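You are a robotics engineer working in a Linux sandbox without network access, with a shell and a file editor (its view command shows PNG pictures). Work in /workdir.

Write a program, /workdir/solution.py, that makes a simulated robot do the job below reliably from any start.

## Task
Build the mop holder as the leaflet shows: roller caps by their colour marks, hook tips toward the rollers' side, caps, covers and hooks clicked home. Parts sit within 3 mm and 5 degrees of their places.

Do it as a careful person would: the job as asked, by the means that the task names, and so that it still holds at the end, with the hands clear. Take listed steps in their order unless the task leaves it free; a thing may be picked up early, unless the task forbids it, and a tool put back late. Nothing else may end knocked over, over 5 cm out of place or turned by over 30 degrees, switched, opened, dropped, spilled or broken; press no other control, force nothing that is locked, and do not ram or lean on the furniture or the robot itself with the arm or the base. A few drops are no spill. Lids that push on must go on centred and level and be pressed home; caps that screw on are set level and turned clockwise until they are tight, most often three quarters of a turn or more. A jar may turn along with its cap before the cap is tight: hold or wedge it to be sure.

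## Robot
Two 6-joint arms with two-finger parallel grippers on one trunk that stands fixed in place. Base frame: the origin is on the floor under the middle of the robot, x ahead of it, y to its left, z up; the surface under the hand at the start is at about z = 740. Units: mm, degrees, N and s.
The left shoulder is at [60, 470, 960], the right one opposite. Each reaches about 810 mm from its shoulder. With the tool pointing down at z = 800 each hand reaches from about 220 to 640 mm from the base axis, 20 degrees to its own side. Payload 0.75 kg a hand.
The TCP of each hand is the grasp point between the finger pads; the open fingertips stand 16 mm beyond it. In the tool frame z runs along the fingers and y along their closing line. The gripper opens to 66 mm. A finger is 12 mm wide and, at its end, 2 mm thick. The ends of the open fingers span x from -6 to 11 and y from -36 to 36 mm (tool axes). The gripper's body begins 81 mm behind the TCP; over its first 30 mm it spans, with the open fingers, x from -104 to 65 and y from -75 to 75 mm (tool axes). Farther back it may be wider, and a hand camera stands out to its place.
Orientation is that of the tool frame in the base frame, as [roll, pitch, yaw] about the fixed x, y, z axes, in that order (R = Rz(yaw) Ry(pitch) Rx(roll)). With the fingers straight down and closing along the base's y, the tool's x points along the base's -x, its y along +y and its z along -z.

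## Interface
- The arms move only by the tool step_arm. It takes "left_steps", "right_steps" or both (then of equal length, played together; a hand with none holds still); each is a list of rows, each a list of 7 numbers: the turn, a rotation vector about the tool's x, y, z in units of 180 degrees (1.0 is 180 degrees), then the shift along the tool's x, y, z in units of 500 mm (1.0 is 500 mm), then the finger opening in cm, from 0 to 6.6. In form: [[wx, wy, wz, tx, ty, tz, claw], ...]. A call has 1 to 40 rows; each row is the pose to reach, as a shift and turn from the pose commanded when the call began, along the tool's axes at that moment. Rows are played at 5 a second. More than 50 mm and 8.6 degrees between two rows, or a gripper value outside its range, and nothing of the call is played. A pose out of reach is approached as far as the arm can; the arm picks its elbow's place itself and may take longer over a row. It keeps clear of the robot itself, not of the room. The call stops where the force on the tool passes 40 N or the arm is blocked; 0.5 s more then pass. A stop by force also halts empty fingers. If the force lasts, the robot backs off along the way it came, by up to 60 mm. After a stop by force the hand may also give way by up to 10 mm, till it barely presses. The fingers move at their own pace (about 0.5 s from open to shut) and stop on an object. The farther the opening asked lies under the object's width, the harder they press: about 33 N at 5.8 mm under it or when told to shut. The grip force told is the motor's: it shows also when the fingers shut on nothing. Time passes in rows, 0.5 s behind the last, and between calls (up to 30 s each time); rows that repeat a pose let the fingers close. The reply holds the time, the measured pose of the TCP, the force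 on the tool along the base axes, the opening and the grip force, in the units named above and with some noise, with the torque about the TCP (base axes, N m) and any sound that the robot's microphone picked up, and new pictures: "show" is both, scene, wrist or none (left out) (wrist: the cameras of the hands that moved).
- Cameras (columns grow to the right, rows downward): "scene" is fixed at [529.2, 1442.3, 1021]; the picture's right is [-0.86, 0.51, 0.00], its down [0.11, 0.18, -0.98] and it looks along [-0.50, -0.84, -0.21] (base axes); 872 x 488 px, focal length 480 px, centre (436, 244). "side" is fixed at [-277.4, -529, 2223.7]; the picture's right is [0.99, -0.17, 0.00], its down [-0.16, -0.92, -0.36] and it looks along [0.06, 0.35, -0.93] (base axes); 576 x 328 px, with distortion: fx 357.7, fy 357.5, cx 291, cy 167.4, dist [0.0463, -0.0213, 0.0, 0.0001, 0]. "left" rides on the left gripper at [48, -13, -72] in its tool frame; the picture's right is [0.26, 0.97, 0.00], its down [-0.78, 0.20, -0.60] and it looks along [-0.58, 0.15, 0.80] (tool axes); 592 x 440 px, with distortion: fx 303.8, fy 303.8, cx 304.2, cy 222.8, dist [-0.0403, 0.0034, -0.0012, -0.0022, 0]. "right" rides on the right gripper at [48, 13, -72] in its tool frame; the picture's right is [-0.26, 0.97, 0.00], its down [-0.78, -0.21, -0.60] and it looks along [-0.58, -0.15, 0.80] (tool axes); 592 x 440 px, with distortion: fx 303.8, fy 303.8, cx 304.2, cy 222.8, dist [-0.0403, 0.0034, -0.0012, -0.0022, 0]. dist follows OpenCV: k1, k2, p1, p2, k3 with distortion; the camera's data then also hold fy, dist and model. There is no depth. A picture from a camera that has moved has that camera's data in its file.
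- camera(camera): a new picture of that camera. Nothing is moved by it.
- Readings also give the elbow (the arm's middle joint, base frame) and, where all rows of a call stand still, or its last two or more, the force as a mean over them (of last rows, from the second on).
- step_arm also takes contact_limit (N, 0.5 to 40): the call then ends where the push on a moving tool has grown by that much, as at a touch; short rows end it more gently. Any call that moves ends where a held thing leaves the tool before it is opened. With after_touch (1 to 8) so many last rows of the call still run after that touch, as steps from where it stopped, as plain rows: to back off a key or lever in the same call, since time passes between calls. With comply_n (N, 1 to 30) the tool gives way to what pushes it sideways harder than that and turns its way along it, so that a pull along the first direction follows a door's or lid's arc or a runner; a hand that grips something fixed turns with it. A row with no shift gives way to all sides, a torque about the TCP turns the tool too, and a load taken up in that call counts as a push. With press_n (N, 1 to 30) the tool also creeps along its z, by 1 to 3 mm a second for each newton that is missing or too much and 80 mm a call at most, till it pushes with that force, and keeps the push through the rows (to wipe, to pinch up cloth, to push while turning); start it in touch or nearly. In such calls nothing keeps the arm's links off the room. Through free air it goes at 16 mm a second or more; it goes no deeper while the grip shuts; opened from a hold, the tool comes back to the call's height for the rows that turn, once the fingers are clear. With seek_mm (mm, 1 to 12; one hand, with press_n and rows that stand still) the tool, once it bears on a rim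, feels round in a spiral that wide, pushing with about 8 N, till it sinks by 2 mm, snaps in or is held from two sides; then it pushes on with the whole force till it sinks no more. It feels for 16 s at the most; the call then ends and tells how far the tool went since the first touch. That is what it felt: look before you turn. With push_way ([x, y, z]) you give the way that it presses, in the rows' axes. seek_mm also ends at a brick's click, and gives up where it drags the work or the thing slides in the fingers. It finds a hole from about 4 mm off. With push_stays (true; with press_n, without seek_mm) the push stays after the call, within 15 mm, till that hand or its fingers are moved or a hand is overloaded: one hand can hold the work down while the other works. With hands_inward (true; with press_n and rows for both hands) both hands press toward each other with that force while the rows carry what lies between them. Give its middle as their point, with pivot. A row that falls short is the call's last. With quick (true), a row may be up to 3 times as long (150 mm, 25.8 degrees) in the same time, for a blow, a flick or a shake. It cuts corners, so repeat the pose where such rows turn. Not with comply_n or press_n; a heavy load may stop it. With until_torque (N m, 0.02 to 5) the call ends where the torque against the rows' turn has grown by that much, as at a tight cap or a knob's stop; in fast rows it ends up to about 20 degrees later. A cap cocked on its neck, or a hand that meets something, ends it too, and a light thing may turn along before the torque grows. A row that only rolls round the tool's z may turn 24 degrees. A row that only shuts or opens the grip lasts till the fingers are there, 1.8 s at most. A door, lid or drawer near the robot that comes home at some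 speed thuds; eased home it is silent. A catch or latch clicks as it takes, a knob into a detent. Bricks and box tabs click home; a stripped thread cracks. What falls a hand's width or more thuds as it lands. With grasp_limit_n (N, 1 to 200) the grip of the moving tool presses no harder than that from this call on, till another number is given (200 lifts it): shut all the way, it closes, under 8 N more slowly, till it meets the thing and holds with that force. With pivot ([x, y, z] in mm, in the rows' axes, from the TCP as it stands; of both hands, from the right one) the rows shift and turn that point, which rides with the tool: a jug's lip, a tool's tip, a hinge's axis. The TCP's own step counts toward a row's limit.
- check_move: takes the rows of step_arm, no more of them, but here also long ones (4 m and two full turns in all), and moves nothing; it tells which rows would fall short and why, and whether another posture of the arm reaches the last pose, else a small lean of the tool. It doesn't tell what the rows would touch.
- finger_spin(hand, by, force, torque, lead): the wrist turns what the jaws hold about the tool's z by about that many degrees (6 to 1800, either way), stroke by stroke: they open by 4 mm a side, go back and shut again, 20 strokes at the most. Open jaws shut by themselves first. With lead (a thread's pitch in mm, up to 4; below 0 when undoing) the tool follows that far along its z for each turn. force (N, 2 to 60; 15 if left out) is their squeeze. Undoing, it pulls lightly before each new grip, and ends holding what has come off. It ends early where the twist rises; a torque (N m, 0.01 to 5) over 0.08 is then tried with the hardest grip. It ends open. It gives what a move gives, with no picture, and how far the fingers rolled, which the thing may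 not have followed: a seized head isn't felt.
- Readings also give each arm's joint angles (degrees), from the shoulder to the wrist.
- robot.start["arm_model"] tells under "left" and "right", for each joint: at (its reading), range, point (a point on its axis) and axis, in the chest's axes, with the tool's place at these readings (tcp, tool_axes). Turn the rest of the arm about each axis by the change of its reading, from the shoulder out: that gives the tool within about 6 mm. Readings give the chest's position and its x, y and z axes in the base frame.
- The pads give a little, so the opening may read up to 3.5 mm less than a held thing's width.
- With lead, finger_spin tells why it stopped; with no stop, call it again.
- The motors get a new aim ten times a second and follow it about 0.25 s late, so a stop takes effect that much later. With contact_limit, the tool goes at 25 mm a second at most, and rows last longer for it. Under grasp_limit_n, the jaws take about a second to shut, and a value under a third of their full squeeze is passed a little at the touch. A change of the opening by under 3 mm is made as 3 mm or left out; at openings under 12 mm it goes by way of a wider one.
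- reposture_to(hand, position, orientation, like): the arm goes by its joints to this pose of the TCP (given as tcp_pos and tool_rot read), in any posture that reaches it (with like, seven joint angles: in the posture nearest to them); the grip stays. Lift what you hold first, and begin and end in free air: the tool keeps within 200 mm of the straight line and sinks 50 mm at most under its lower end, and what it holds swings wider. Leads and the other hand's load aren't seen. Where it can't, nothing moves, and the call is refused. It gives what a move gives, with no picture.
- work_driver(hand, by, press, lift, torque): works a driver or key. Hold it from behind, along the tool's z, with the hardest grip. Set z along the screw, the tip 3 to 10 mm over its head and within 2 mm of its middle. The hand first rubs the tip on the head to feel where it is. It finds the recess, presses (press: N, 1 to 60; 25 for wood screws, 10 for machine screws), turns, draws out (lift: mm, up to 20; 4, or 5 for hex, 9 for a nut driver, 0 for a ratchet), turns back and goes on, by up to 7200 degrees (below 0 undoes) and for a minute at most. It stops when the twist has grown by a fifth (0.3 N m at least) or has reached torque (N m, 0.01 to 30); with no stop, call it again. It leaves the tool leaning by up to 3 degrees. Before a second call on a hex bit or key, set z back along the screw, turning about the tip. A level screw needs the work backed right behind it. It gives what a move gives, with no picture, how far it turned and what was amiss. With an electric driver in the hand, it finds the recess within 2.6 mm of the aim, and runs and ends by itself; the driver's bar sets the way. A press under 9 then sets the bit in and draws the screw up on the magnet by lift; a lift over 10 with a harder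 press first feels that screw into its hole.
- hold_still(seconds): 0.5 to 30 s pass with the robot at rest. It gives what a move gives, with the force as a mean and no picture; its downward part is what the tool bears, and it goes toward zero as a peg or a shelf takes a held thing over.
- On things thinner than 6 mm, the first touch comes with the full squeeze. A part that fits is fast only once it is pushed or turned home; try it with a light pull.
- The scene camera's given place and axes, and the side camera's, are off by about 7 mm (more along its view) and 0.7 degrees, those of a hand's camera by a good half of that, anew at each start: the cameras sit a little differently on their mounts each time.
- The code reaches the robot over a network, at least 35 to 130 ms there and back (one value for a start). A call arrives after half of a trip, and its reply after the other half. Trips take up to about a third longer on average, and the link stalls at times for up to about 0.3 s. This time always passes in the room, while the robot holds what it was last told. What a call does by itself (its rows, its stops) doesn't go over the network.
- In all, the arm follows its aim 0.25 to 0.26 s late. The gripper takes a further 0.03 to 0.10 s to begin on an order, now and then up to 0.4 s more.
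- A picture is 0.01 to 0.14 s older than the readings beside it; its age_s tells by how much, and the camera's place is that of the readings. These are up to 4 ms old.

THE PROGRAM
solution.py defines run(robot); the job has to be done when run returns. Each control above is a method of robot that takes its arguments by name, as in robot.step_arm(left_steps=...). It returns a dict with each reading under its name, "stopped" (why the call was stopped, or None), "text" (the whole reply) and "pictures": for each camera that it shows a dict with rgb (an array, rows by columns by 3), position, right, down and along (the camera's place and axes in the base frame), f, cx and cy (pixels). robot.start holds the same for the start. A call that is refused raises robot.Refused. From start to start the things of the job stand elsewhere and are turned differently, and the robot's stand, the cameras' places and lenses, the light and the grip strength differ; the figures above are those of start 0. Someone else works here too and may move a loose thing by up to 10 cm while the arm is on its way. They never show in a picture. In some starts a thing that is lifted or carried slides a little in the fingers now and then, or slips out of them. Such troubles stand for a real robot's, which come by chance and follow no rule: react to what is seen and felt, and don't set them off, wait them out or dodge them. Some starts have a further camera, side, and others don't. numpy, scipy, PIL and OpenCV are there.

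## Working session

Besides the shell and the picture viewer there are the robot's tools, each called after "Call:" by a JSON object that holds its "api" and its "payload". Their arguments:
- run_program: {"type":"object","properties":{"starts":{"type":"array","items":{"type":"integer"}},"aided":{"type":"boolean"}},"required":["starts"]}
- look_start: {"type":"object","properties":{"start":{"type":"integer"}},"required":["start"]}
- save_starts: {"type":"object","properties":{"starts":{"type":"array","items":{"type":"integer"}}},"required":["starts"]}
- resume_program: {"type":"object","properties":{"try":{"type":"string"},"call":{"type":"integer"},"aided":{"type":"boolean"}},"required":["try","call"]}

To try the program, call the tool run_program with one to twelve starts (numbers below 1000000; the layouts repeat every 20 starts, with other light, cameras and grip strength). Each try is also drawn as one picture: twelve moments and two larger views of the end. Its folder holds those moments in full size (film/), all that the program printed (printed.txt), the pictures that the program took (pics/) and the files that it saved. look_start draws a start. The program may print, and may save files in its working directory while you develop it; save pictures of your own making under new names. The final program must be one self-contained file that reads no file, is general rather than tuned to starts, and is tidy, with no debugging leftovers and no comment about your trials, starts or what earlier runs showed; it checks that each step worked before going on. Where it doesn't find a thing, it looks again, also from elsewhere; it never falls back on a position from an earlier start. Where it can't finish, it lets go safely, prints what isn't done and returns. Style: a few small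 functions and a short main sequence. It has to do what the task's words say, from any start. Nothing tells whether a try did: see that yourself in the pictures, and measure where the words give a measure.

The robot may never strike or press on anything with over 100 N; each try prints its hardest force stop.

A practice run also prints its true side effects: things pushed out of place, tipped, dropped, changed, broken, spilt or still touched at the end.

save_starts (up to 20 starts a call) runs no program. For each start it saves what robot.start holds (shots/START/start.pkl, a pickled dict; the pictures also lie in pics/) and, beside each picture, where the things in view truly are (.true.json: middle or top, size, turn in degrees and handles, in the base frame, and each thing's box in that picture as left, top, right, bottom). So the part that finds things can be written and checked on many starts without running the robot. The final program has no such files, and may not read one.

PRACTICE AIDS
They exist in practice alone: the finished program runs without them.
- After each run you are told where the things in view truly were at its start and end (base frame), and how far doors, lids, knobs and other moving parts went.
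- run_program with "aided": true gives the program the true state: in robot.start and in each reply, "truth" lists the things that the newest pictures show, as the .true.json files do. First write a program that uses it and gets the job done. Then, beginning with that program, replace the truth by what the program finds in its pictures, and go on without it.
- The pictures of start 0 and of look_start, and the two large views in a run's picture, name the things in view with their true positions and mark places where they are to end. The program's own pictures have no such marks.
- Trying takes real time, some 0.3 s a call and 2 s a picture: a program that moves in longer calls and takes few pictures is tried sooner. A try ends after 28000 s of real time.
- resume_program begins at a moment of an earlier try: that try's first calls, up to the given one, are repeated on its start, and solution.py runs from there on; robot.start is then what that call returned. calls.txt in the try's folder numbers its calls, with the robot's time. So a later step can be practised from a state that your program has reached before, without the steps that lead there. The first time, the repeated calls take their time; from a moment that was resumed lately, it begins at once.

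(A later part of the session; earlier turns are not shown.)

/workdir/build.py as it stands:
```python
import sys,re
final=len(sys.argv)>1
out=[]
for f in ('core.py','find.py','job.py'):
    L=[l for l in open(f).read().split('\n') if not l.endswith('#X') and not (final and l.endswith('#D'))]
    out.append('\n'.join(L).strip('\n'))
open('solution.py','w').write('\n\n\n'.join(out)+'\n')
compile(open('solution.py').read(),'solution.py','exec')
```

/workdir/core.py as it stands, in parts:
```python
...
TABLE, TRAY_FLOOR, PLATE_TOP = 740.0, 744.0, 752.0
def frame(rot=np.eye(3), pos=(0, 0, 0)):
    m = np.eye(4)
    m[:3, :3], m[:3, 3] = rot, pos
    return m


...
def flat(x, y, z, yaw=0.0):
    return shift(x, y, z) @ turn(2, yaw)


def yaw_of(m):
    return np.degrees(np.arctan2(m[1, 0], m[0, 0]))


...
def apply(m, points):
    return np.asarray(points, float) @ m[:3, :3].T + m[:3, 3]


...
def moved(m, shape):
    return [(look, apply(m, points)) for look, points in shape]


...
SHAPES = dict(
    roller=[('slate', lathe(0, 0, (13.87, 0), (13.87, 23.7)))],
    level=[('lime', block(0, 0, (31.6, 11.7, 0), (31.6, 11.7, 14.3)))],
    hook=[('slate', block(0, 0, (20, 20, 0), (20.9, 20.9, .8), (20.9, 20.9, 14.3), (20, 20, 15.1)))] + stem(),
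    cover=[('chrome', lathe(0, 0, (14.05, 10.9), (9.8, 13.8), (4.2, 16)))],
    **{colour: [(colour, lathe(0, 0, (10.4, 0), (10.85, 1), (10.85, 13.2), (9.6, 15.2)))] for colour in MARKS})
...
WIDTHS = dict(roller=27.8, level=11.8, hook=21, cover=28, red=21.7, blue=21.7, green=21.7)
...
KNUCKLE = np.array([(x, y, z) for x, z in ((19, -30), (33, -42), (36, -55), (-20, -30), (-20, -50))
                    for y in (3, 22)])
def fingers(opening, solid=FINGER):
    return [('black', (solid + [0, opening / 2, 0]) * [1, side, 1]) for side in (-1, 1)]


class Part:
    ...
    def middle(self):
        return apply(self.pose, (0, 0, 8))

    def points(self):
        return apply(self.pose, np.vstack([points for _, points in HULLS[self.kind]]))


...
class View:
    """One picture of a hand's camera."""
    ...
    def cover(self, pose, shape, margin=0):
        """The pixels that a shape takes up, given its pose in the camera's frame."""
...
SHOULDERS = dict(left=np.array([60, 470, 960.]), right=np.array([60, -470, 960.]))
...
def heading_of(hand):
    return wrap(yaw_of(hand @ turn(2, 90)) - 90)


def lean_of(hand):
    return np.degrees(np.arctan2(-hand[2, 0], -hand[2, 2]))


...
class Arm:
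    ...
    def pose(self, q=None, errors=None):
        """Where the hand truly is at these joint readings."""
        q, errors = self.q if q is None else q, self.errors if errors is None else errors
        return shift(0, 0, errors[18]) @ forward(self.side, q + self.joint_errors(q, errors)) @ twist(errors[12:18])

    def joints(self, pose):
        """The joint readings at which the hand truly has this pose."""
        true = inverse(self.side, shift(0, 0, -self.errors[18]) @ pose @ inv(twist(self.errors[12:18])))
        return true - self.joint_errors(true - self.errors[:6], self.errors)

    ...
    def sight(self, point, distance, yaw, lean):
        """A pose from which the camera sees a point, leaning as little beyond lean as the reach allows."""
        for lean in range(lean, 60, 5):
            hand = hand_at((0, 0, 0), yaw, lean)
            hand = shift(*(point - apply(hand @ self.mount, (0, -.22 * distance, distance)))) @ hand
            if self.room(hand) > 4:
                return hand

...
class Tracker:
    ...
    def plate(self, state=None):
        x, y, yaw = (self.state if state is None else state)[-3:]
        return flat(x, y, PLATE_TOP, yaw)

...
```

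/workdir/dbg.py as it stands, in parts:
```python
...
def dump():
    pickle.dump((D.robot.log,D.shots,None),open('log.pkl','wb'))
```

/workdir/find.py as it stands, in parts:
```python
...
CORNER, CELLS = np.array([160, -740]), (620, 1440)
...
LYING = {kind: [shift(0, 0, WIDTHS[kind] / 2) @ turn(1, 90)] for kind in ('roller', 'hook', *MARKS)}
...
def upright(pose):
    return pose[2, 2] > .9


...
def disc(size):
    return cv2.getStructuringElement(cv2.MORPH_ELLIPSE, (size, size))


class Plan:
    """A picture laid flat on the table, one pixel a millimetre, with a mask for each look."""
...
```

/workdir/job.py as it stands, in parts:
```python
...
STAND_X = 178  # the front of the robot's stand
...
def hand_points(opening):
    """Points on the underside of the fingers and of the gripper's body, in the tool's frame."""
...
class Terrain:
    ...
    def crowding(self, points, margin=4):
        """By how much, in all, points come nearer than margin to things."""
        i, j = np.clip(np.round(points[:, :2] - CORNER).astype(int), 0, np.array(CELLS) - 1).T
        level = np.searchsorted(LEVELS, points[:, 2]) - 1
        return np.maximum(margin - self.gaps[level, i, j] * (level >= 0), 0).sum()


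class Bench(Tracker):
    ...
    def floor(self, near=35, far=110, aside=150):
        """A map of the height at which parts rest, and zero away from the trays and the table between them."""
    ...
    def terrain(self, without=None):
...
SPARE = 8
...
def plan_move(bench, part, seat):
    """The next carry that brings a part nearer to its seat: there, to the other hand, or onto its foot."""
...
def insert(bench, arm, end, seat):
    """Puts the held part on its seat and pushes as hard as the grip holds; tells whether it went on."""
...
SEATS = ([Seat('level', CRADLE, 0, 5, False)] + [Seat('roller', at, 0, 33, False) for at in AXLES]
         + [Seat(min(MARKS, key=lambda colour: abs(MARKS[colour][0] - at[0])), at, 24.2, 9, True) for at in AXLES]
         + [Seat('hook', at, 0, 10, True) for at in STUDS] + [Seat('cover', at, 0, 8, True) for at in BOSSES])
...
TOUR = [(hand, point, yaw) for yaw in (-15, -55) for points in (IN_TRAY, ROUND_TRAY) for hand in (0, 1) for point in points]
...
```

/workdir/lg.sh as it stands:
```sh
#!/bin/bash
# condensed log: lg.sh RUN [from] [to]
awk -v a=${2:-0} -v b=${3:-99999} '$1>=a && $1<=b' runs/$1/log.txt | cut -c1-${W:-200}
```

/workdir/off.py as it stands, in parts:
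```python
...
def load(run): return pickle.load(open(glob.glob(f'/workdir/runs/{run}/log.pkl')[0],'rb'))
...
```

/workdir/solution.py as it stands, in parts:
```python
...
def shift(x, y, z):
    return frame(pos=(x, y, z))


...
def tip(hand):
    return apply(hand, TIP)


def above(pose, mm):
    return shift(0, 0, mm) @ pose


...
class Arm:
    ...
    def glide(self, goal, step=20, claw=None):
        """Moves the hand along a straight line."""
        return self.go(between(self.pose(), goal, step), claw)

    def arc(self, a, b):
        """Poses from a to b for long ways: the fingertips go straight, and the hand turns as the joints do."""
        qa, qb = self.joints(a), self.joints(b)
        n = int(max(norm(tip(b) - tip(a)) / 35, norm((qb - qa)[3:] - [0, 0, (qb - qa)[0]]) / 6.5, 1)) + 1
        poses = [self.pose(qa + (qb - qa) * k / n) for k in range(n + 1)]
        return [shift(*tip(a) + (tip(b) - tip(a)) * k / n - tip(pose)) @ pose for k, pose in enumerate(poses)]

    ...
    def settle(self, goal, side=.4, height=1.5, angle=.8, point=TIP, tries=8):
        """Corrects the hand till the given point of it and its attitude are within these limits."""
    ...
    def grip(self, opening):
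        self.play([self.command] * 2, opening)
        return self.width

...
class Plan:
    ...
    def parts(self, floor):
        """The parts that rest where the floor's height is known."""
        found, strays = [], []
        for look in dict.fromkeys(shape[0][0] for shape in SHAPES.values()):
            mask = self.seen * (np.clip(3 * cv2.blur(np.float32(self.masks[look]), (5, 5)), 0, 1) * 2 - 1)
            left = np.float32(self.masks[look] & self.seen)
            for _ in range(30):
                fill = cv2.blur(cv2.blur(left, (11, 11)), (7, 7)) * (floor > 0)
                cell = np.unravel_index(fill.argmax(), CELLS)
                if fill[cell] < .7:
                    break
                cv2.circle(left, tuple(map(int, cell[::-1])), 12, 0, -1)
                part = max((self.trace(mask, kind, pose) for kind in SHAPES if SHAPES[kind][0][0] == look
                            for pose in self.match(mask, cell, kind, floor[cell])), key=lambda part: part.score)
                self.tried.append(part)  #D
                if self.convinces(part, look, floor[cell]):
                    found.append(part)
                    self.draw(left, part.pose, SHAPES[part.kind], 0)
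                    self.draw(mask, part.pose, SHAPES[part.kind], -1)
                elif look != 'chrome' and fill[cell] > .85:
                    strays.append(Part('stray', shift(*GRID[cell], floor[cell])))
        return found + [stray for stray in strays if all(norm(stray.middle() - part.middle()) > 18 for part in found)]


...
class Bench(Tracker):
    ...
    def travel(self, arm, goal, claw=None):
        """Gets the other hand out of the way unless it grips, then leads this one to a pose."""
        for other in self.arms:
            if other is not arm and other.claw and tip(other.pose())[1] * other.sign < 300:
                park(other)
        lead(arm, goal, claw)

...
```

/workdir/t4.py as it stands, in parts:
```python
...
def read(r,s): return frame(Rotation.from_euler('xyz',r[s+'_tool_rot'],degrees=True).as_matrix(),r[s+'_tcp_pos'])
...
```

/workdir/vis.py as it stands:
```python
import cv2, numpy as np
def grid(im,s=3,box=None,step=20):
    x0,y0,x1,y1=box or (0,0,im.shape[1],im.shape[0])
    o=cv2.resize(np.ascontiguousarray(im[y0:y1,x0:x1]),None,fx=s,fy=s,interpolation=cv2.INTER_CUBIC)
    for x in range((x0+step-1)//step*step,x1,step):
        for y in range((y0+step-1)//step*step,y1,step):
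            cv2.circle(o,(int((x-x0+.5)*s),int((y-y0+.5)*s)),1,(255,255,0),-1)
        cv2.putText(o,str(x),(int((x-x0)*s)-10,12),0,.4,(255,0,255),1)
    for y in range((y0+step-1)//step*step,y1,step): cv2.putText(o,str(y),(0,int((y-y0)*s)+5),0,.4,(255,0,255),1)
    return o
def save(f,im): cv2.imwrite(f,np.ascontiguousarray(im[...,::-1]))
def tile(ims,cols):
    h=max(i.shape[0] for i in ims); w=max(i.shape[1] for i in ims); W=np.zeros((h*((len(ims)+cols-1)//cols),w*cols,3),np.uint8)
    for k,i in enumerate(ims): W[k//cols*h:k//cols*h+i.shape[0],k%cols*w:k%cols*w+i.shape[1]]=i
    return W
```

```bash
cd /workdir && python3 - <<'E'
import json,glob
for s in range(20):
    T={}
    for f in glob.glob(f'shots/{s}/pics/*.true.json'):
        j=json.load(open(f))
        for t in (j if isinstance(j,list) else j.get('things',[])): T[t['name']]=t
    if s==3:
        for k,t in list(T.items())[:30]: print({a:b for a,b in t.items() if a!='box'})
    print(s,len(T),[(k[:14],t.get('middle') or t.get('top'),t.get('turn')) for k,t in T.items() if 'tray' in k or 'plate' in k])
E
```

```text
0 7 [('mop holder pla', None, None)]
1 7 [('mop holder pla', None, None)]
2 7 [('mop holder pla', None, None)]
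{'name': 'mop holder plate', 'centre': [491.0, -85.0, 763.0], 'size': [450.0, 90.0, 46.0], 'yaw': 65.0, 'tilt': 0, 'foot_top_z': [740.0, 785.0]}
{'name': 'rubber roller', 'centre': [430.0, 213.0, 756.0], 'size': [28.0, 28.0, 24.0], 'yaw': -13.0, 'tilt': 0, 'foot_top_z': [744.0, 768.0]}
{'name': 'spirit level', 'centre': [539.0, -507.0, 751.0], 'size': [32.0, 12.0, 15.0], 'yaw': 179.0, 'tilt': 0, 'foot_top_z': [744.0, 759.0]}
{'name': 'red roller cap', 'centre': [501.0, 327.0, 752.0], 'size': [22.0, 22.0, 16.0], 'yaw': -108.0, 'tilt': 0, 'foot_top_z': [744.0, 759.0]}
{'name': 'blue roller cap', 'centre': [474.0, 215.0, 752.0], 'size': [22.0, 22.0, 16.0], 'yaw': 91.0, 'tilt': 0, 'foot_top_z': [744.0, 759.0]}
{'name': 'green roller cap', 'centre': [474.0, 265.0, 752.0], 'size': [22.0, 22.0, 16.0], 'yaw': 91.0, 'tilt': 0, 'foot_top_z': [744.0, 759.0]}
{'name': 'cloth hook', 'centre': [380.0, -472.0, 755.0], 'size': [22.0, 24.0, 44.0], 'yaw': -18.0, 'tilt': 90, 'foot_top_z': [744.0, 766.0]}
3 7 [('mop holder pla', None, None)]
4 7 [('mop holder pla', None, None)]
5 7 [('mop holder pla', None, None)]
6 7 [('mop holder pla', None, None)]
7 7 [('mop holder pla', None, None)]
8 7 [('mop holder pla', None, None)]
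9 7 [('mop holder pla', None, None)]
10 7 [('mop holder pla', None, None)]
11 7 [('mop holder pla', None, None)]
12 7 [('mop holder pla', None, None)]
13 7 [('mop holder pla', None, None)]
14 7 [('mop holder pla', None, None)]
15 7 [('mop holder pla', None, None)]
16 7 [('mop holder pla', None, None)]
17 7 [('mop holder pla', None, None)]
18 7 [('mop holder pla', None, None)]
19 7 [('mop holder pla', None, None)]
```

```bash
cd /workdir && grep -h " tray \[" runs/02[79]_*/log.txt | awk '{$1="";print}' | paste - - ; cat > /tmp/plansim.py <<'E'
import sys,glob,re,time
sys.path.insert(0,'/workdir')
from job import *
np.set_printoptions(precision=0,suppress=True,linewidth=200)
TR=[]
for d in sorted(glob.glob('/workdir/runs/02[79]_*')):
    t={m[1]:flat(float(m[2]),float(m[3]),TABLE,float(m[4])) for m in re.finditer(r'(left|right) tray \[ *(\S+) +(\S+) *\] (\S+)',open(d+'/log.txt').read())}
    if len(t)==2: TR.append(t)
def mkbench(trays,yaw=-90,off=(0,0)):
    b=object.__new__(Bench); b.arms=[]
    for side in SHOULDERS:
        a=object.__new__(Arm); a.side=side; a.sign=np.sign(SHOULDERS[side][1]); a.errors=np.zeros(19); a.claw=66; a.load=None
        r=np.array([.26*a.sign,.97,0]); al=np.array([-.58,.15*a.sign,.8]); al/=norm(al); r-=al*(r@al); r/=norm(r)
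        a.mount=frame(np.c_[r,np.cross(al,r),al],(48,-13*a.sign,-72)); b.arms.append(a)
    b.state=np.zeros(41); b.placed=[]; b.trays=trays; b.loose=[]; b.misses=[]
    T=list(trays.values())
    mid=np.maximum(np.mean([apply(t,(-62,0,0)) for t in T],0),(STAND_X+195,-np.inf,0))
    b.state[-3:]=mid[0]+off[0],mid[1]+off[1],np.degrees(np.arctan2(*(T[0]-T[1])[1::-1,3]))+(0 if yaw>0 else 180)
    return b
if __name__=='__main__':
  rng=np.random.default_rng(int(sys.argv[1])); bad=0; hist=[]
  for trial in range(int(sys.argv[2])):
    trays=TR[rng.integers(len(TR))]; b=mkbench(trays,rng.choice([-90,90]),rng.uniform(-10,10,2))
    n=rng.choice([0,1,3,6,7,12,13,14,15,16,13,14,15,16,17,18]); seat=SEATS[n]
    for s in SEATS[:n]: b.placed+=moved(s.pose,SHAPES[s.kind])
    tray=trays['left' if 0<n<13 else 'right']; terr=b.terrain(); floor=b.floor()
    while True:
        p=apply(tray,(rng.uniform(-115,115),rng.uniform(-60,60),0))[:2]
        a=rng.uniform(0,6.28); p+=rng.uniform(0,100)*np.array([np.cos(a),np.sin(a)])
        if p[0]<apply(tray,(-175,0,0))[0]: continue
        z=floor[tuple(np.round(p-CORNER).astype(int))]
        rest=LYING['hook'][rng.integers(4)] if seat.kind=='hook' and rng.random()<.6 else np.eye(4)
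        part=Part(seat.kind,flat(*p,z,rng.uniform(0,360))@rest)
        if z in (TABLE,TRAY_FLOOR) and terr.crowding(part.points()+[0,0,1.5],1.5)==0: break
    b.loose=[part]; chain=[]; p0=part.middle(); up=upright(part.pose)
    for k in range(7):
        m=plan_move(b,part,seat)
        if not m.arm: chain.append('NONE'); break
        terr=b.terrain(part); op=WIDTHS[part.kind]+SPARE
        c=[terr.crowding(apply(x@m.grip,hand_points(op))) for x in (m.start,m.end)]
        h=m.start@m.grip; look=m.arm.sight(part.middle(),150,heading_of(h),min(round(lean_of(h)),20))
        chain.append('%s%s cost %d crowd %d/%d to %s lean %d/%d look %s'%(m.arm.side[0],'F' if m.final else '',m.cost,*c,m.end[:2,3],lean_of(h),lean_of(m.end@m.grip),'NO' if look is None else round(lean_of(look))))
        if max(c)>25 or look is None or lean_of(look)>35: chain[-1]+=' !!'
        if m.final: break
        part=Part(part.kind,m.end)
        if m.end[2,2]>.7: part.pose=flat(*m.end[:2,3],part.points()[:,2].min(),yaw_of(m.end))
        b.loose=[part]
    hist.append(len(chain))
    if not m.final or len(chain)>3 or any('!!' in c for c in chain):
        bad+=not m.final
        print('FAIL' if not m.final else '    ',seat.kind,'up' if up else 'lying',p0[:2],'tray',apply(inv(tray),p0)[:2],'plate',b.state[-3:],'seat',apply(b.plate(),seat.pose[:3,3])[:2]); [print('        ',c) for c in chain]
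  print('bad',bad,np.bincount(hist))
E
(python3 /tmp/plansim.py 1 150 > /tmp/ps1.txt & python3 /tmp/plansim.py 2 150 > /tmp/ps2.txt; wait); tail -n 70 /tmp/ps1.txt; grep -c . /tmp/ps2.txt; tail -1 /tmp/ps2.txt
```

```text
 left tray [488.5 339. ] 6.1	 right tray [ 499. -377.4] 0.4
 left tray [449.6 281. ] 0.9	 right tray [ 459.4 -457.5] -1.0
 left tray [417.6 368.3] -6.4	 right tray [ 377.3 -326.8] -0.6
 left tray [433.4 382.2] -0.6	 right tray [ 442.3 -317. ] 1.9
 left tray [441.5 295.6] 0.9	 right tray [ 457. -435.9] -0.8
 left tray [517.5 343.2] 1.8	 right tray [ 508.6 -371.7] 0.7
 left tray [391.6 393. ] 1.2	 right tray [ 393.3 -322.1] 1.0
 left tray [450.5 320.5] 0.0	 right tray [ 459.3 -355.6] 3.4
 left tray [493. 339.5] 0.0	 right tray [ 494.2 -374.7] 0.6
 left tray [450.5 271.5] 0.0	 right tray [ 455.8 -408.6] 0.9
 left tray [456.6 262. ] 2.2	 right tray [ 451.5 -425. ] 0.0
 left tray [497.2 278.3] -0.8	 right tray [ 500.2 -421.6] 0.7
 left tray [441.3 337.4] -0.4	 right tray [ 454.4 -371.7] 2.4
 left tray [400. 325.7] 0.5	 right tray [ 414. -371.] 0.0
 left tray [396. 276.] 0.0	 right tray [ 398.5 -422. ] 0.0
 left tray [444.2 369.5] 7.3	 right tray [ 440.9 -319.6] 3.7
 left tray [450. 284.] 6.9	 right tray [ 445.2 -435.9] -3.0
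 left tray [441.3 264.6] 0.8	 right tray [ 445.2 -440.3] -6.6
 left tray [487. 372.3] -0.4	 right tray [ 495.6 -328.6] -0.4
 left tray [423. 335.8] 2.0	 right tray [ 398.3 -373.3] 0.6
     hook lying [ 500. -505.] tray [ 49. -80.] plate [398. -80. 270.] seat [ 368. -253.]
         r cost 73 crowd 26/0 to [ 430. -392.] lean -22/41 look -22 !!
         rF cost 6 crowd 0/0 to [ 368. -253.] lean 9/9 look 10
     level up [ 457. -519.] tray [-44. -97.] plate [437. -62.  90.] seat [413.  -5.]
         rF cost 43 crowd 31/0 to [413.  -5.] lean -10/-10 look -10 !!
bad 0 [ 0 81 60  9]
1
bad 0 [ 0 80 61  9]
```

```bash
cd /workdir && cat > /tmp/cover.py <<'E'
import sys; sys.path.insert(0,'/tmp'); sys.path.insert(0,'/workdir')
from plansim import *
from vis import save,tile
ims=[]
for ti in (0,2,8,11):
    b=mkbench(TR[ti]); cnt=np.zeros(CELLS,np.uint8); leans=[]
    for hand,(x,y),yaw in TOUR[:24]:
        arm=b.arms[hand]; tray=b.trays[arm.side]; arm.cast=np.zeros(2)
        g=arm.sight(apply(tray,(x,y*arm.sign,0)),260,yaw_of(tray)+yaw*arm.sign,-20)
        leans.append(None if g is None else round(lean_of(g)))
        if g is None: continue
        v=View(dict(rgb=np.full((440,592,3),100,np.uint8),f=303.8,cx=304,cy=222)); v.arm=arm; v.q=arm.joints(g)
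        v.hidden=v.cover(inv(arm.mount),fingers(66)+fingers(66,KNUCKLE),4)
        cnt+=cv2.erode(np.uint8(Plan(v).seen),disc(45),borderValue=0)
    print(leans)
    fl=b.floor(); im=np.zeros((*CELLS,3),np.uint8); im[...,1]=np.minimum(cnt,5)*45; im[...,0]=(fl>0)*(cnt==0)*255; im[...,2]=(fl>0)*60+(fl>742)*150
    ims.append(cv2.resize(im[::-1,::-1],None,fx=.6,fy=.6))
save('/workdir/v/a.png',tile(ims,2))
E
python3 /tmp/cover.py
```

```text
[-20, -10, -20, -20, -20, -15, -15, -20, -20, 0, 15, -5, 10, 0, -20, -20, -20, -10, 5, -10, 5, 0, -20, -20]
[-20, -20, -20, -20, -20, -20, -20, -20, -20, -20, -5, -20, -5, -10, -20, -20, -20, -15, 0, -20, -5, -15, -20, -20]
[-20, -10, -15, -20, -20, -15, -20, -20, -20, -5, 10, -5, 10, 0, -20, -20, -20, -10, 5, -10, 5, 0, -20, -20]
[-20, -5, -15, -20, -20, -15, -15, -20, -20, 5, 20, 0, 15, 5, -20, -20, -20, -20, 0, -10, 5, 0, -20, -20]
```

View /workdir/v/a.png

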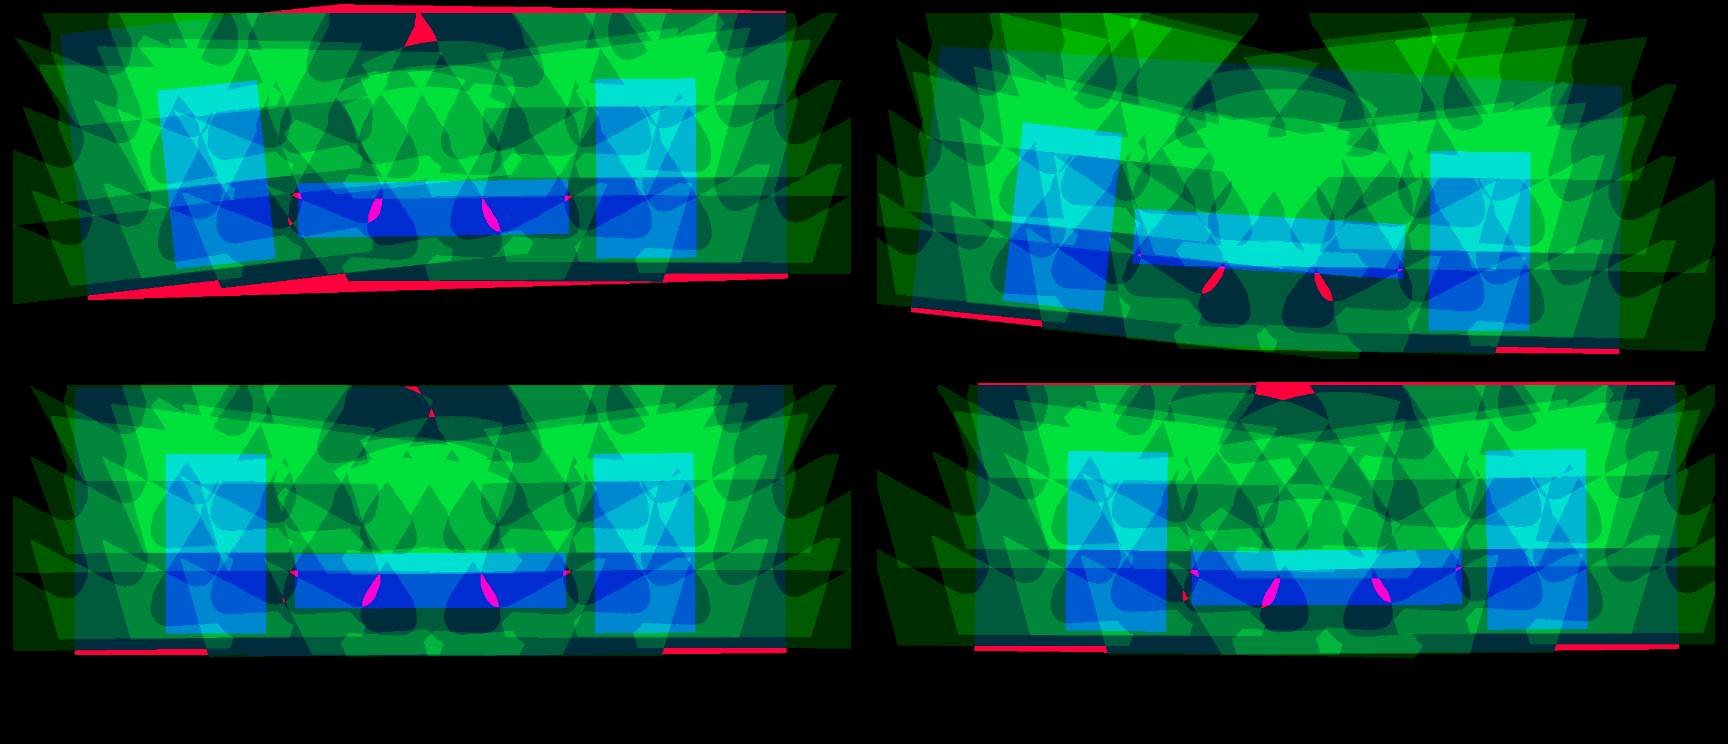

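```bash
cd /workdir && cat > /tmp/inject.py <<'E'


# ---- test only: lets parts go on purpose
import random
_hover, _mount, _lead = hover, mount, lead
_state = dict(n=-1, todo=None)
_PLANS = [{1: 'on', 2: 'off', 3: 'way', 5: 'off', 7: 'on', 8: 'way', 9: 'off', 13: 'on', 14: 'off', 15: 'way', 17: 'on', 18: 'way'},
          {0: 'on', 1: 'off', 2: 'way', 4: 'off', 6: 'way', 7: 'way', 10: 'off', 12: 'on', 13: 'way', 14: 'on', 16: 'off', 17: 'way', 18: 'off'}]
def _slip(arm):
    say('INJECT', _state['todo'], arm.load.kind, tip(arm.pose())); _state['todo'] = None
    arm.grip(WIDTHS[arm.load.kind] + 5); arm.grip(0)
def hover(bench, arm, local, height, claw=None):
    if arm.load and _state['todo'] == 'way':
        goal = above(bench.plate() @ local @ inv(arm.load.pose), height)
        way = arm.arc(arm.pose(), goal); mid = way[int(len(way) * random.uniform(.3, .85))]
        bench.travel(arm, above(mid, 815 - tip(mid)[2])); _slip(arm)
    seen = _hover(bench, arm, local, height, claw)
    if arm.load and _state['todo'] in ('on', 'off'):
        a = random.uniform(0, 6.28); r = 6 * (_state['todo'] == 'off')
        goal = shift(r * np.cos(a), r * np.sin(a), height - 5) @ seen @ inv(arm.load.pose)
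        arm.glide(goal, 3); arm.settle(goal, 1, 3, 1, arm.load.pose[:3, 3], 4); _slip(arm)
    return seen
def mount(bench, seat):
    _state['n'] = SEATS.index(seat)
    _state['todo'] = _PLANS[int(bench.trays['left'][0, 3] > 445)].get(_state['n'])
    try:
        _mount(bench, seat)
    except Stuck as e:
        say('STUCK', e); print('stuck', e)
    dump()
E
python3 build.py && sed -i 's/    for _ in range(30):\n        move/XX/' solution.py && python3 - <<'E'
s=open('/workdir/solution.py').read().replace("""    for _ in range(30):
        move, clicks""","""    for _ in range(9):
        move, clicks""")
open('/workdir/solution.py','w').write(s+open('/tmp/inject.py').read())
E
```

```text
(no output)
```

Call:
{"api": "run_program", "payload": {"starts": [135,141]}}

```text
start 135: the program crashed; ended at 2097 s after 1460 calls; force stops 1, the hardest at 40 N; side effects: none; picture: runs/030_start135/film.png
truly, at the start (base frame, mm): mop holder plate middle [484.0, -84.0, 763.0], turned -76.0 degrees; rubber roller middle [340.0, 325.0, 756.0], turned 90.0 degrees; rubber roller middle [318.0, 284.0, 756.0], turned 93.0 degrees; rubber roller middle [328.0, 229.0, 756.0], turned 147.0 degrees; rubber roller middle [400.0, 325.0, 756.0], turned 90.0 degrees; rubber roller middle [400.0, 275.0, 756.0], turned 90.0 degrees; rubber roller middle [400.0, 225.0, 756.0], turned 90.0 degrees; spirit level middle [544.0, -439.0, 751.0], turned -139.0 degrees; red roller cap middle [573.0, 340.0, 752.0], turned -41.0 degrees; red roller cap middle [446.0, 334.0, 752.0], turned 67.0 degrees; blue roller cap middle [511.0, 174.0, 748.0], turned 179.0 degrees; blue roller cap middle [450.0, 204.0, 752.0], turned -6.0 degrees; green roller cap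 middle [566.0, 248.0, 752.0], turned -77.0 degrees; green roller cap middle [480.0, 275.0, 752.0], turned 90.0 degrees; cloth hook middle [356.0, -403.0, 755.0], turned -110.0 degrees; cloth hook middle [347.0, -482.0, 755.0], turned -173.0 degrees
truly, at the end (base frame, mm): mop holder plate middle [561.0, -89.0, 763.0], turned -118.0 degrees; rubber roller middle [529.0, -174.0, 764.0], turned 51.0 degrees; rubber roller middle [559.0, -116.0, 764.0], turned 23.0 degrees; rubber roller middle [544.0, 305.0, 758.0], turned 168.0 degrees; rubber roller middle [583.0, -72.0, 764.0], turned 87.0 degrees; rubber roller middle [637.0, 29.0, 764.0], turned 47.0 degrees; rubber roller middle [613.0, -15.0, 764.0], turned 15.0 degrees; spirit level middle [555.0, -152.0, 759.0], turned -118.0 degrees; red roller cap middle [614.0, -15.0, 784.0], turned -129.0 degrees; red roller cap middle [637.0, 29.0, 784.0], turned 2.0 degrees; blue roller cap middle [567.0, -51.0, 763.0], turned 78.0 degrees; blue roller cap middle [583.0, -73.0, 784.0], turned -5.0 degrees; green roller cap middle [505.0, -218.0, 784.0], turned -150.0 degrees; green roller cap middle [529.0, -174.0, 784.0], turned 16.0 degrees; cloth hook middle [456.0, -229.0, 774.0], turned -119.0 degrees; cloth hook middle [564.0, -26.0, 774.0], turned -119.0 degrees
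stuck no roller was found within reach
stuck no blue was found within reach
stuck the plate was not found
Traceback (most recent call last):
  File "solution.py", line 1374, in run
    mount(bench, seat)
    ~~~~~^^^^^^^^^^^^^
  File "solution.py", line 1411, in mount
    _mount(bench, seat)
    ~~~~~~^^^^^^^^^^^^^
  File "solution.py", line 1354, in mount
    if carry(bench, move, seat) and secure(bench, seat, clicks):
       ~~~~~^^^^^^^^^^^^^^^^^^^
  File "solution.py", line 1324, in carry
    if not pick(bench, move):
           ~~~~^^^^^^^^^^^^^
  File "solution.py", line 1043, in pick
    part, goal = last_look(bench, move)
                 ~~~~~~~~~^^^^^^^^^^^^^
  File "solution.py", line 1016, in last_look
    bench.notice(bench.look_at(arm, move.part.middle(), 150, heading_of(hand), min(round(lean_of(hand)), 20)))
                 ~~~~~~~~~~~~~^^^^^^^^^^^^^^^^^^^^^^^^^^^^^^^^^^^^^^^^^^^^^^^^^^^^^^^^^^^^^^^^^^^^^^^^^^^^^^^
  File "solution.py", line 861, in look_at
    self.travel(arm, goal, None if arm.load else 66)
    ~~~~~~~~~~~^^^^^^^^^^^^^^^^^^^^^^^^^^^^^^^^^^^^^
  File "solution.py", line 856, in travel
    lead(arm, goal, claw)
    ~~~~^^^^^^^^^^^^^^^^^
  File "solution.py", line 801, in lead
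    arm.go(way[1:] + way[-1:] + between(way[-1], goal, 10), claw)
    ~~~~~~^^^^^^^^^^^^^^^^^^^^^^^^^^^^^^^^^^^^^^^^^^^^^^^^^^^^^^^
  File "solution.py", line 480, in go
    return self.follow([self.joints(pose) for pose in poses], claw)
           ~~~~~~~~~~~^^^^^^^^^^^^^^^^^^^^^^^^^^^^^^^^^^^^^^^^^^^^^
  File "solution.py", line 462, in follow
    if not self.play(commands, claw, **options):
           ~~~~~~~~~^^^^^^^^^^^^^^^^^^^^^^^^^^^
  File "solution.py", line 433, in play
    raise Dropped
<run_path>.Dropped

start 141: the program ran to its end; ended at 3983 s after 2635 calls; force stops 5, the hardest at 44 N; side effects: none; picture: runs/030_start141/film.png
truly, at the start (base frame, mm): mop holder plate middle [548.0, 15.0, 763.0], turned -100.0 degrees; rubber roller middle [319.0, 407.0, 756.0], turned 63.0 degrees; rubber roller middle [340.0, 350.0, 756.0], turned 97.0 degrees; rubber roller middle [346.0, 301.0, 756.0], turned 97.0 degrees; rubber roller middle [422.0, 408.0, 756.0], turned 103.0 degrees; rubber roller middle [400.0, 358.0, 756.0], turned 97.0 degrees; rubber roller middle [406.0, 308.0, 756.0], turned 97.0 degrees; spirit level middle [535.0, -268.0, 751.0], turned -19.0 degrees; red roller cap middle [533.0, 424.0, 752.0], turned 97.0 degrees; red roller cap middle [473.0, 417.0, 752.0], turned 97.0 degrees; blue roller cap middle [511.0, 330.0, 752.0], turned -149.0 degrees; blue roller cap middle [466.0, 306.0, 752.0], turned 162.0 degrees; green roller cap middle [566.0, 383.0, 752.0], turned -136.0 degrees; green roller cap middle [481.0, 381.0, 752.0], turned -160.0 degrees; cloth hook middle [330.0, -292.0, 766.0], turned -82.0 degrees; cloth hook middle [333.0, -372.0, 766.0], turned -98.0 degrees
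truly, at the end (base frame, mm): mop holder plate middle [349.0, 21.0, 763.0], turned -97.0 degrees; rubber roller middle [358.0, -5.0, 764.0], turned 131.0 degrees; rubber roller middle [364.0, 44.0, 764.0], turned 61.0 degrees; rubber roller middle [350.0, -70.0, 764.0], turned -42.0 degrees; rubber roller middle [378.0, 158.0, 764.0], turned 59.0 degrees; rubber roller middle [372.0, 109.0, 764.0], turned 60.0 degrees; rubber roller middle [353.0, 146.0, 764.0], turned -24.0 degrees; spirit level middle [366.0, -39.0, 759.0], turned 83.0 degrees; red roller cap middle [379.0, 158.0, 784.0], turned 97.0 degrees; red roller cap middle [372.0, 108.0, 784.0], turned 55.0 degrees; blue roller cap middle [364.0, 44.0, 784.0], turned -156.0 degrees; blue roller cap middle [358.0, -6.0, 784.0], turned 126.0 degrees; green roller cap middle [350.0, -70.0, 784.0], turned 128.0 degrees; green roller cap middle [343.0, -120.0, 784.0], turned 88.0 degrees; cloth hook middle [345.0, 172.0, 774.0], turned -92.0 degrees; cloth hook middle [344.0, 212.0, 763.0], turned -37.0 degrees
stuck no roller was found within reach
Not done: a hook did not click home
stuck no hook could be mounted
stuck no cover could be mounted
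```

```bash
cd /workdir; ./lg.sh 030_start135 | grep -v "lower\|push\|in hand\|wiggle\|no move\|sees *$" | cut -c1-170 | awk '!/ plate / || $4<.8' | awk '$1>85 && $1<520'
```

```text
  89    pick [0.8 0.  1.1] excess 0.1 
  95 INJECT on level [ 413.  -127.3  770.9]
  97 DROPPED [ 413.  -128.6  770.8]
 103    SEATED? 74 1.00
 103    RESULT level ok
 103 roller [-140.   12.] left cost 0.3 from [327.8 227.  743.9] to [397.7  69.8 752. ] FINAL lean 5.0 5.0 yaw -45.0 -59.0
 107    sees ro(319,282)83/96 ro(329,227)93/97 ro(341,324)95/95 ro(401,223)88/95 ro(401,323)97/89 co(415,329)76/59 st(440,329)0/0? st(439,207)0/0?
 111    pick [ 0.3 -0.2 -0. ] excess -0.7 
 116 INJECT off roller [393.5  74.3 800.1]
 118 DROPPED [394.1  74.8 801.4]
 124    SEATED? 0 0.00
 127    SEATED? 0 0.00
 130    sees ro(401,223)94/37 bl(511,171)97/95 bl(450,202)80/80 gr(566,245)99/65? gr(480,272)99/51? st(369,95)0/0? st(388,105)0/0?
 132    sees ro(400,273)95/95 ro(401,324)92/88 ro(400,223)96/95 re(446,331)86/96 gr(479,272)89/93 st(376,91)0/0? st(391,101)0/0?
 134    sees ro(318,282)71/97 ro(340,323)96/95 ro(400,223)99/93 ro(400,323)99/93 re(445,332)93/86? bl(510,172)99/86 bl(449,202)99/89 st(372,100)0/0? st(390,83)0/0? st(392
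 134 roller [-140.   12.] left cost 0.4 from [401.  274.  743.3] to [397.7  69.7 752. ] FINAL lean 5.0 5.0 yaw -30.0 -59.0
 136    sees ro(400,274)96/97 ro(401,324)97/97 ro(401,223)99/66? re(446,333)96/49? bl(450,202)99/94 gr(479,274)90/88
 141    pick [-0.5 -0.2 -0. ] excess 0.1 
 169    RESULT roller ok
 169 roller [-90.  12.] left cost 1.7 from [400.1 223.5 743.7] to [398.6  21.2 752. ] FINAL lean 10.0 10.0 yaw -45.0 -58.9
 171    sees ro(400,224)86/97 re(446,332)85/95? bl(450,203)99/91
 178    pick [0.2 0.2 1. ] excess -0.7 
 180 INJECT way roller [399.4  81.7 813.5]
 182 DROPPED [399.5  80.6 812.8]
 188    SEATED? 0 0.00
 191    SEATED? 8 0.10
 194    sees ro(469,142)97/79? bl(511,172)99/93 bl(449,202)80/82 gr(480,273)99/74? gr(565,246)96/85? st(369,97)0/0? st(388,90)0/0? st(384,111)0/0?
 196    sees ro(469,142)97/97 re(445,332)91/96 re(572,338)99/68? bl(449,203)93/88 bl(511,172)99/85? gr(479,273)99/94 st(402,315)0/0? st(382,100)0/0?
 198    sees ro(399,324)95/96 ro(469,142)99/97 re(445,333)99/97 bl(511,172)99/93 bl(448,203)94/93 gr(564,246)99/90
 198 roller [-90.  12.] left cost 1.3 from [469.  142.1 739.7] to [398.5  21.5 752. ] FINAL lean 15.0 15.0 yaw -45.0 -58.9
 200    sees ro(469,142)90/98 bl(450,203)96/94 bl(512,173)95/83? gr(565,247)72/73?
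 206    pick [-0.8 -0.2 -0.5] excess -0.3 
 235    RESULT roller ok
 235 roller [-25.  12.] left cost 8.1 from [399.9 324.6 743.4] to [399.1 -43.  752. ] FINAL lean 24.9 25.0 yaw -90.0 -58.8
 237    sees ro(399,322)96/97 re(446,331)99/98 st(342,334)0/0?
 243    pick [ 0.3  0.1 -0.4] excess 0.1 
 267    RESULT roller ok
 267 roller [25. 12.] left cost 17.6 from [340.8 323.8 743.4] to [400.2 -92.8 752. ] FINAL lean 30.0 30.0 yaw -150.0 -58.8
 270    sees ro_(310,277)60/97? ro_(335,321)57/84
 270    not there
 270 roller [25. 12.] left cost 37.2 from [328.8 318.  756.9] to [296.    0.  744.3]  lean -30.0 42.0 yaw 28.8 -135.0
 273    sees ro(316,283)90/98 ro(338,324)99/97 re(444,332)99/98
 273    not there
 273 roller [25. 12.] left cost 17.7 from [316.5 283.1 743.7] to [400.2 -92.8 752. ] FINAL lean 30.0 30.0 yaw -150.0 -58.8
 275    sees ro_(314,280)60/92 ro(338,323)93/80
 275    not there
 275 roller [25. 12.] left cost 23.5 from [338.4 323.5 743.5] to [296.   0. 740.]  lean -0.1 0.0 yaw -0.0 -60.0
 278    sees ro(316,283)83/98 ro(338,324)98/96 re(444,333)95/88 st(468,276)0/0?
 282    pick [0.2 0.1 0. ] excess 0.1 
 293    down -1.1
 297    sees ro(295,0)94/98
 297 roller [25. 12.] right cost 1.4 from [295.8   0.1 739.6] to [400.2 -92.8 752. ] FINAL lean 5.0 5.0 yaw 60.0 76.2
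 301    sees ro(296,0)90/98
 306    pick [-0.3 -0.8  1. ] excess 0.1 
 311 INJECT off roller [405.  -90.9 801. ]
 313 DROPPED [407.5 -89.7 801.4]
 319    SEATED? 2 0.03
 322    SEATED? 7 0.09
 325    sees ro_(447,-66)80/98 bl(511,171)99/90
 327    sees ro_(371,102)78/97 ro(395,72)88/76 bl(510,170)89/87 st(447,199)0/0?
 329    sees ro(317,282)87/62? bl(510,171)88/84? st(372,98)0/0? st(438,-64)0/0? st(394,123)0/0? st(446,199)0/0?
 329 roller [25. 12.] left cost 17.7 from [316.4 283.9 743.6] to [400.3 -92.9 752. ] FINAL lean 30.0 30.0 yaw -165.0 -58.7
 332    sees ro_(310,279)75/97
 332    not there
 332 roller [25. 12.] left cost 50.0 from [303.4 275.4 753. ] to [296.    0.  746.1]  lean 42.0 -22.0 yaw -149.8 45.0
 334    sees ro(315,282)91/97
 334    not there
 334 roller [25. 12.] left cost 23.8 from [315.3 282.1 742.6] to [296.   0. 740.]  lean -0.0 0.0 yaw -0.0 -60.0
 337    sees ro(316,283)90/97 st(435,330)0/0? st(437,210)0/0?
 341    pick [-0.4  0.1 -0.3] excess 0.1 
 353    down -1.1
 357    sees ro(295,0)89/98
 357 roller [25. 12.] right cost 1.4 from [295.6  -0.5 739.5] to [400.3 -92.9 752. ] FINAL lean 5.0 5.0 yaw 60.0 76.3
 361    sees ro(296,0)91/97
 367    pick [-0.7 -0.3 -0.1] excess 0.1 
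 397    RESULT roller ok
 397 roller [90. 12.] right cost 155.8 from [439.1 -67.1 754.3] to [ 451.  -379.   757.9]  lean 10.0 10.0 yaw 2.2 2.2
 399    sees ro_(448,-66)95/97
 404    pick [-0.6  0.4 -1.1] excess -0.3 
 415    down -0.4
 419    sees ro_(459,-379)99/98 co(470,-440)97/91 co(515,-359)77/92
 419 roller [90. 12.] right cost 36.4 from [ 451.3 -379.3  757.3] to [ 451.  -379.   748.3]  lean -29.9 42.0 yaw 1.8 150.0
 422    sees ho_(417,-520)86/97 ro_(458,-378)99/98 co(517,-358)97/89
 427    pick [ 0.3  0.4 -0.4] excess -0.7 
 437    down 0.8
 441    sees ho_(392,-389)92/64? ro(450,-379)96/96 co(516,-357)89/95? st(428,-367)0/0? st(435,-304)0/0?
 441 roller [90. 12.] right cost 0.5 from [ 450.4 -379.1  744.3] to [ 398.9 -159.2  752. ] FINAL lean -5.0 -5.0 yaw -0.0 46.1
 444    sees ro(450,-379)98/97 co(516,-359)97/88 st(419,-509)0/0?
 449    pick [ 0.   0.3 -0. ] excess -0.7 
 476    RESULT roller ok
 479    sees re(443,332)83/94 bl(511,172)99/94 st(367,96)0/0? st(386,107)0/0? st(384,89)0/0?
 481    sees st(372,102)0/0? st(385,117)0/0?
 483    sees bl(512,172)97/66?
 485    sees re(570,338)88/96 bl(511,172)99/93? bl(447,203)78/77 gr(477,274)99/94
 487    sees re(571,340)96/62? gr(563,247)99/96
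 489    sees re(570,340)99/99 gr(562,248)95/96
 491    sees re(442,333)99/99 re(570,339)99/99 bl(446,203)99/62? gr(476,274)99/78?
 493    sees re(443,333)99/99 re(570,339)99/98 gr(562,246)99/78?
 495    sees ho_(358,-391)99/96 ho_(392,-390)96/90? st(357,-470)0/0? st(417,-507)0/0?
 499    sees ro_(708,-115)67/82
 501    sees ro_(701,-95)61/78 co(469,-439)84/98 co(517,-359)95/95 st(713,-55)0/0? st(395,-383)0/0?
 507    sees ho_(416,-520)60/95 co(468,-438)91/96
 509    sees ho_(417,-519)68/97
 511    sees re(442,333)99/98 re(569,339)99/98 bl(510,172)91/91 bl(446,203)96/91 gr(476,274)99/91? st(378,86)0/0?
 513    sees re(570,339)99/98 bl(510,173)78/96 bl(446,204)99/97 gr(562,247)99/95 gr(477,274)84/97 st(360,86)0/0? st(379,95)0/0? st(372,111)0/0?
 515    sees re(569,339)99/98 re(443,334)99/99 bl(510,173)99/86? gr(476,275)99/97 gr(562,247)99/96
 517    sees re(442,333)99/98 bl(510,172)99/85 bl(446,203)99/94 gr(476,274)99/95 gr(562,247)99/92
 519    sees ho_(416,-521)74/97 ho_(357,-390)84/96 ho_(391,-390)80/94 co(467,-439)87/91
```

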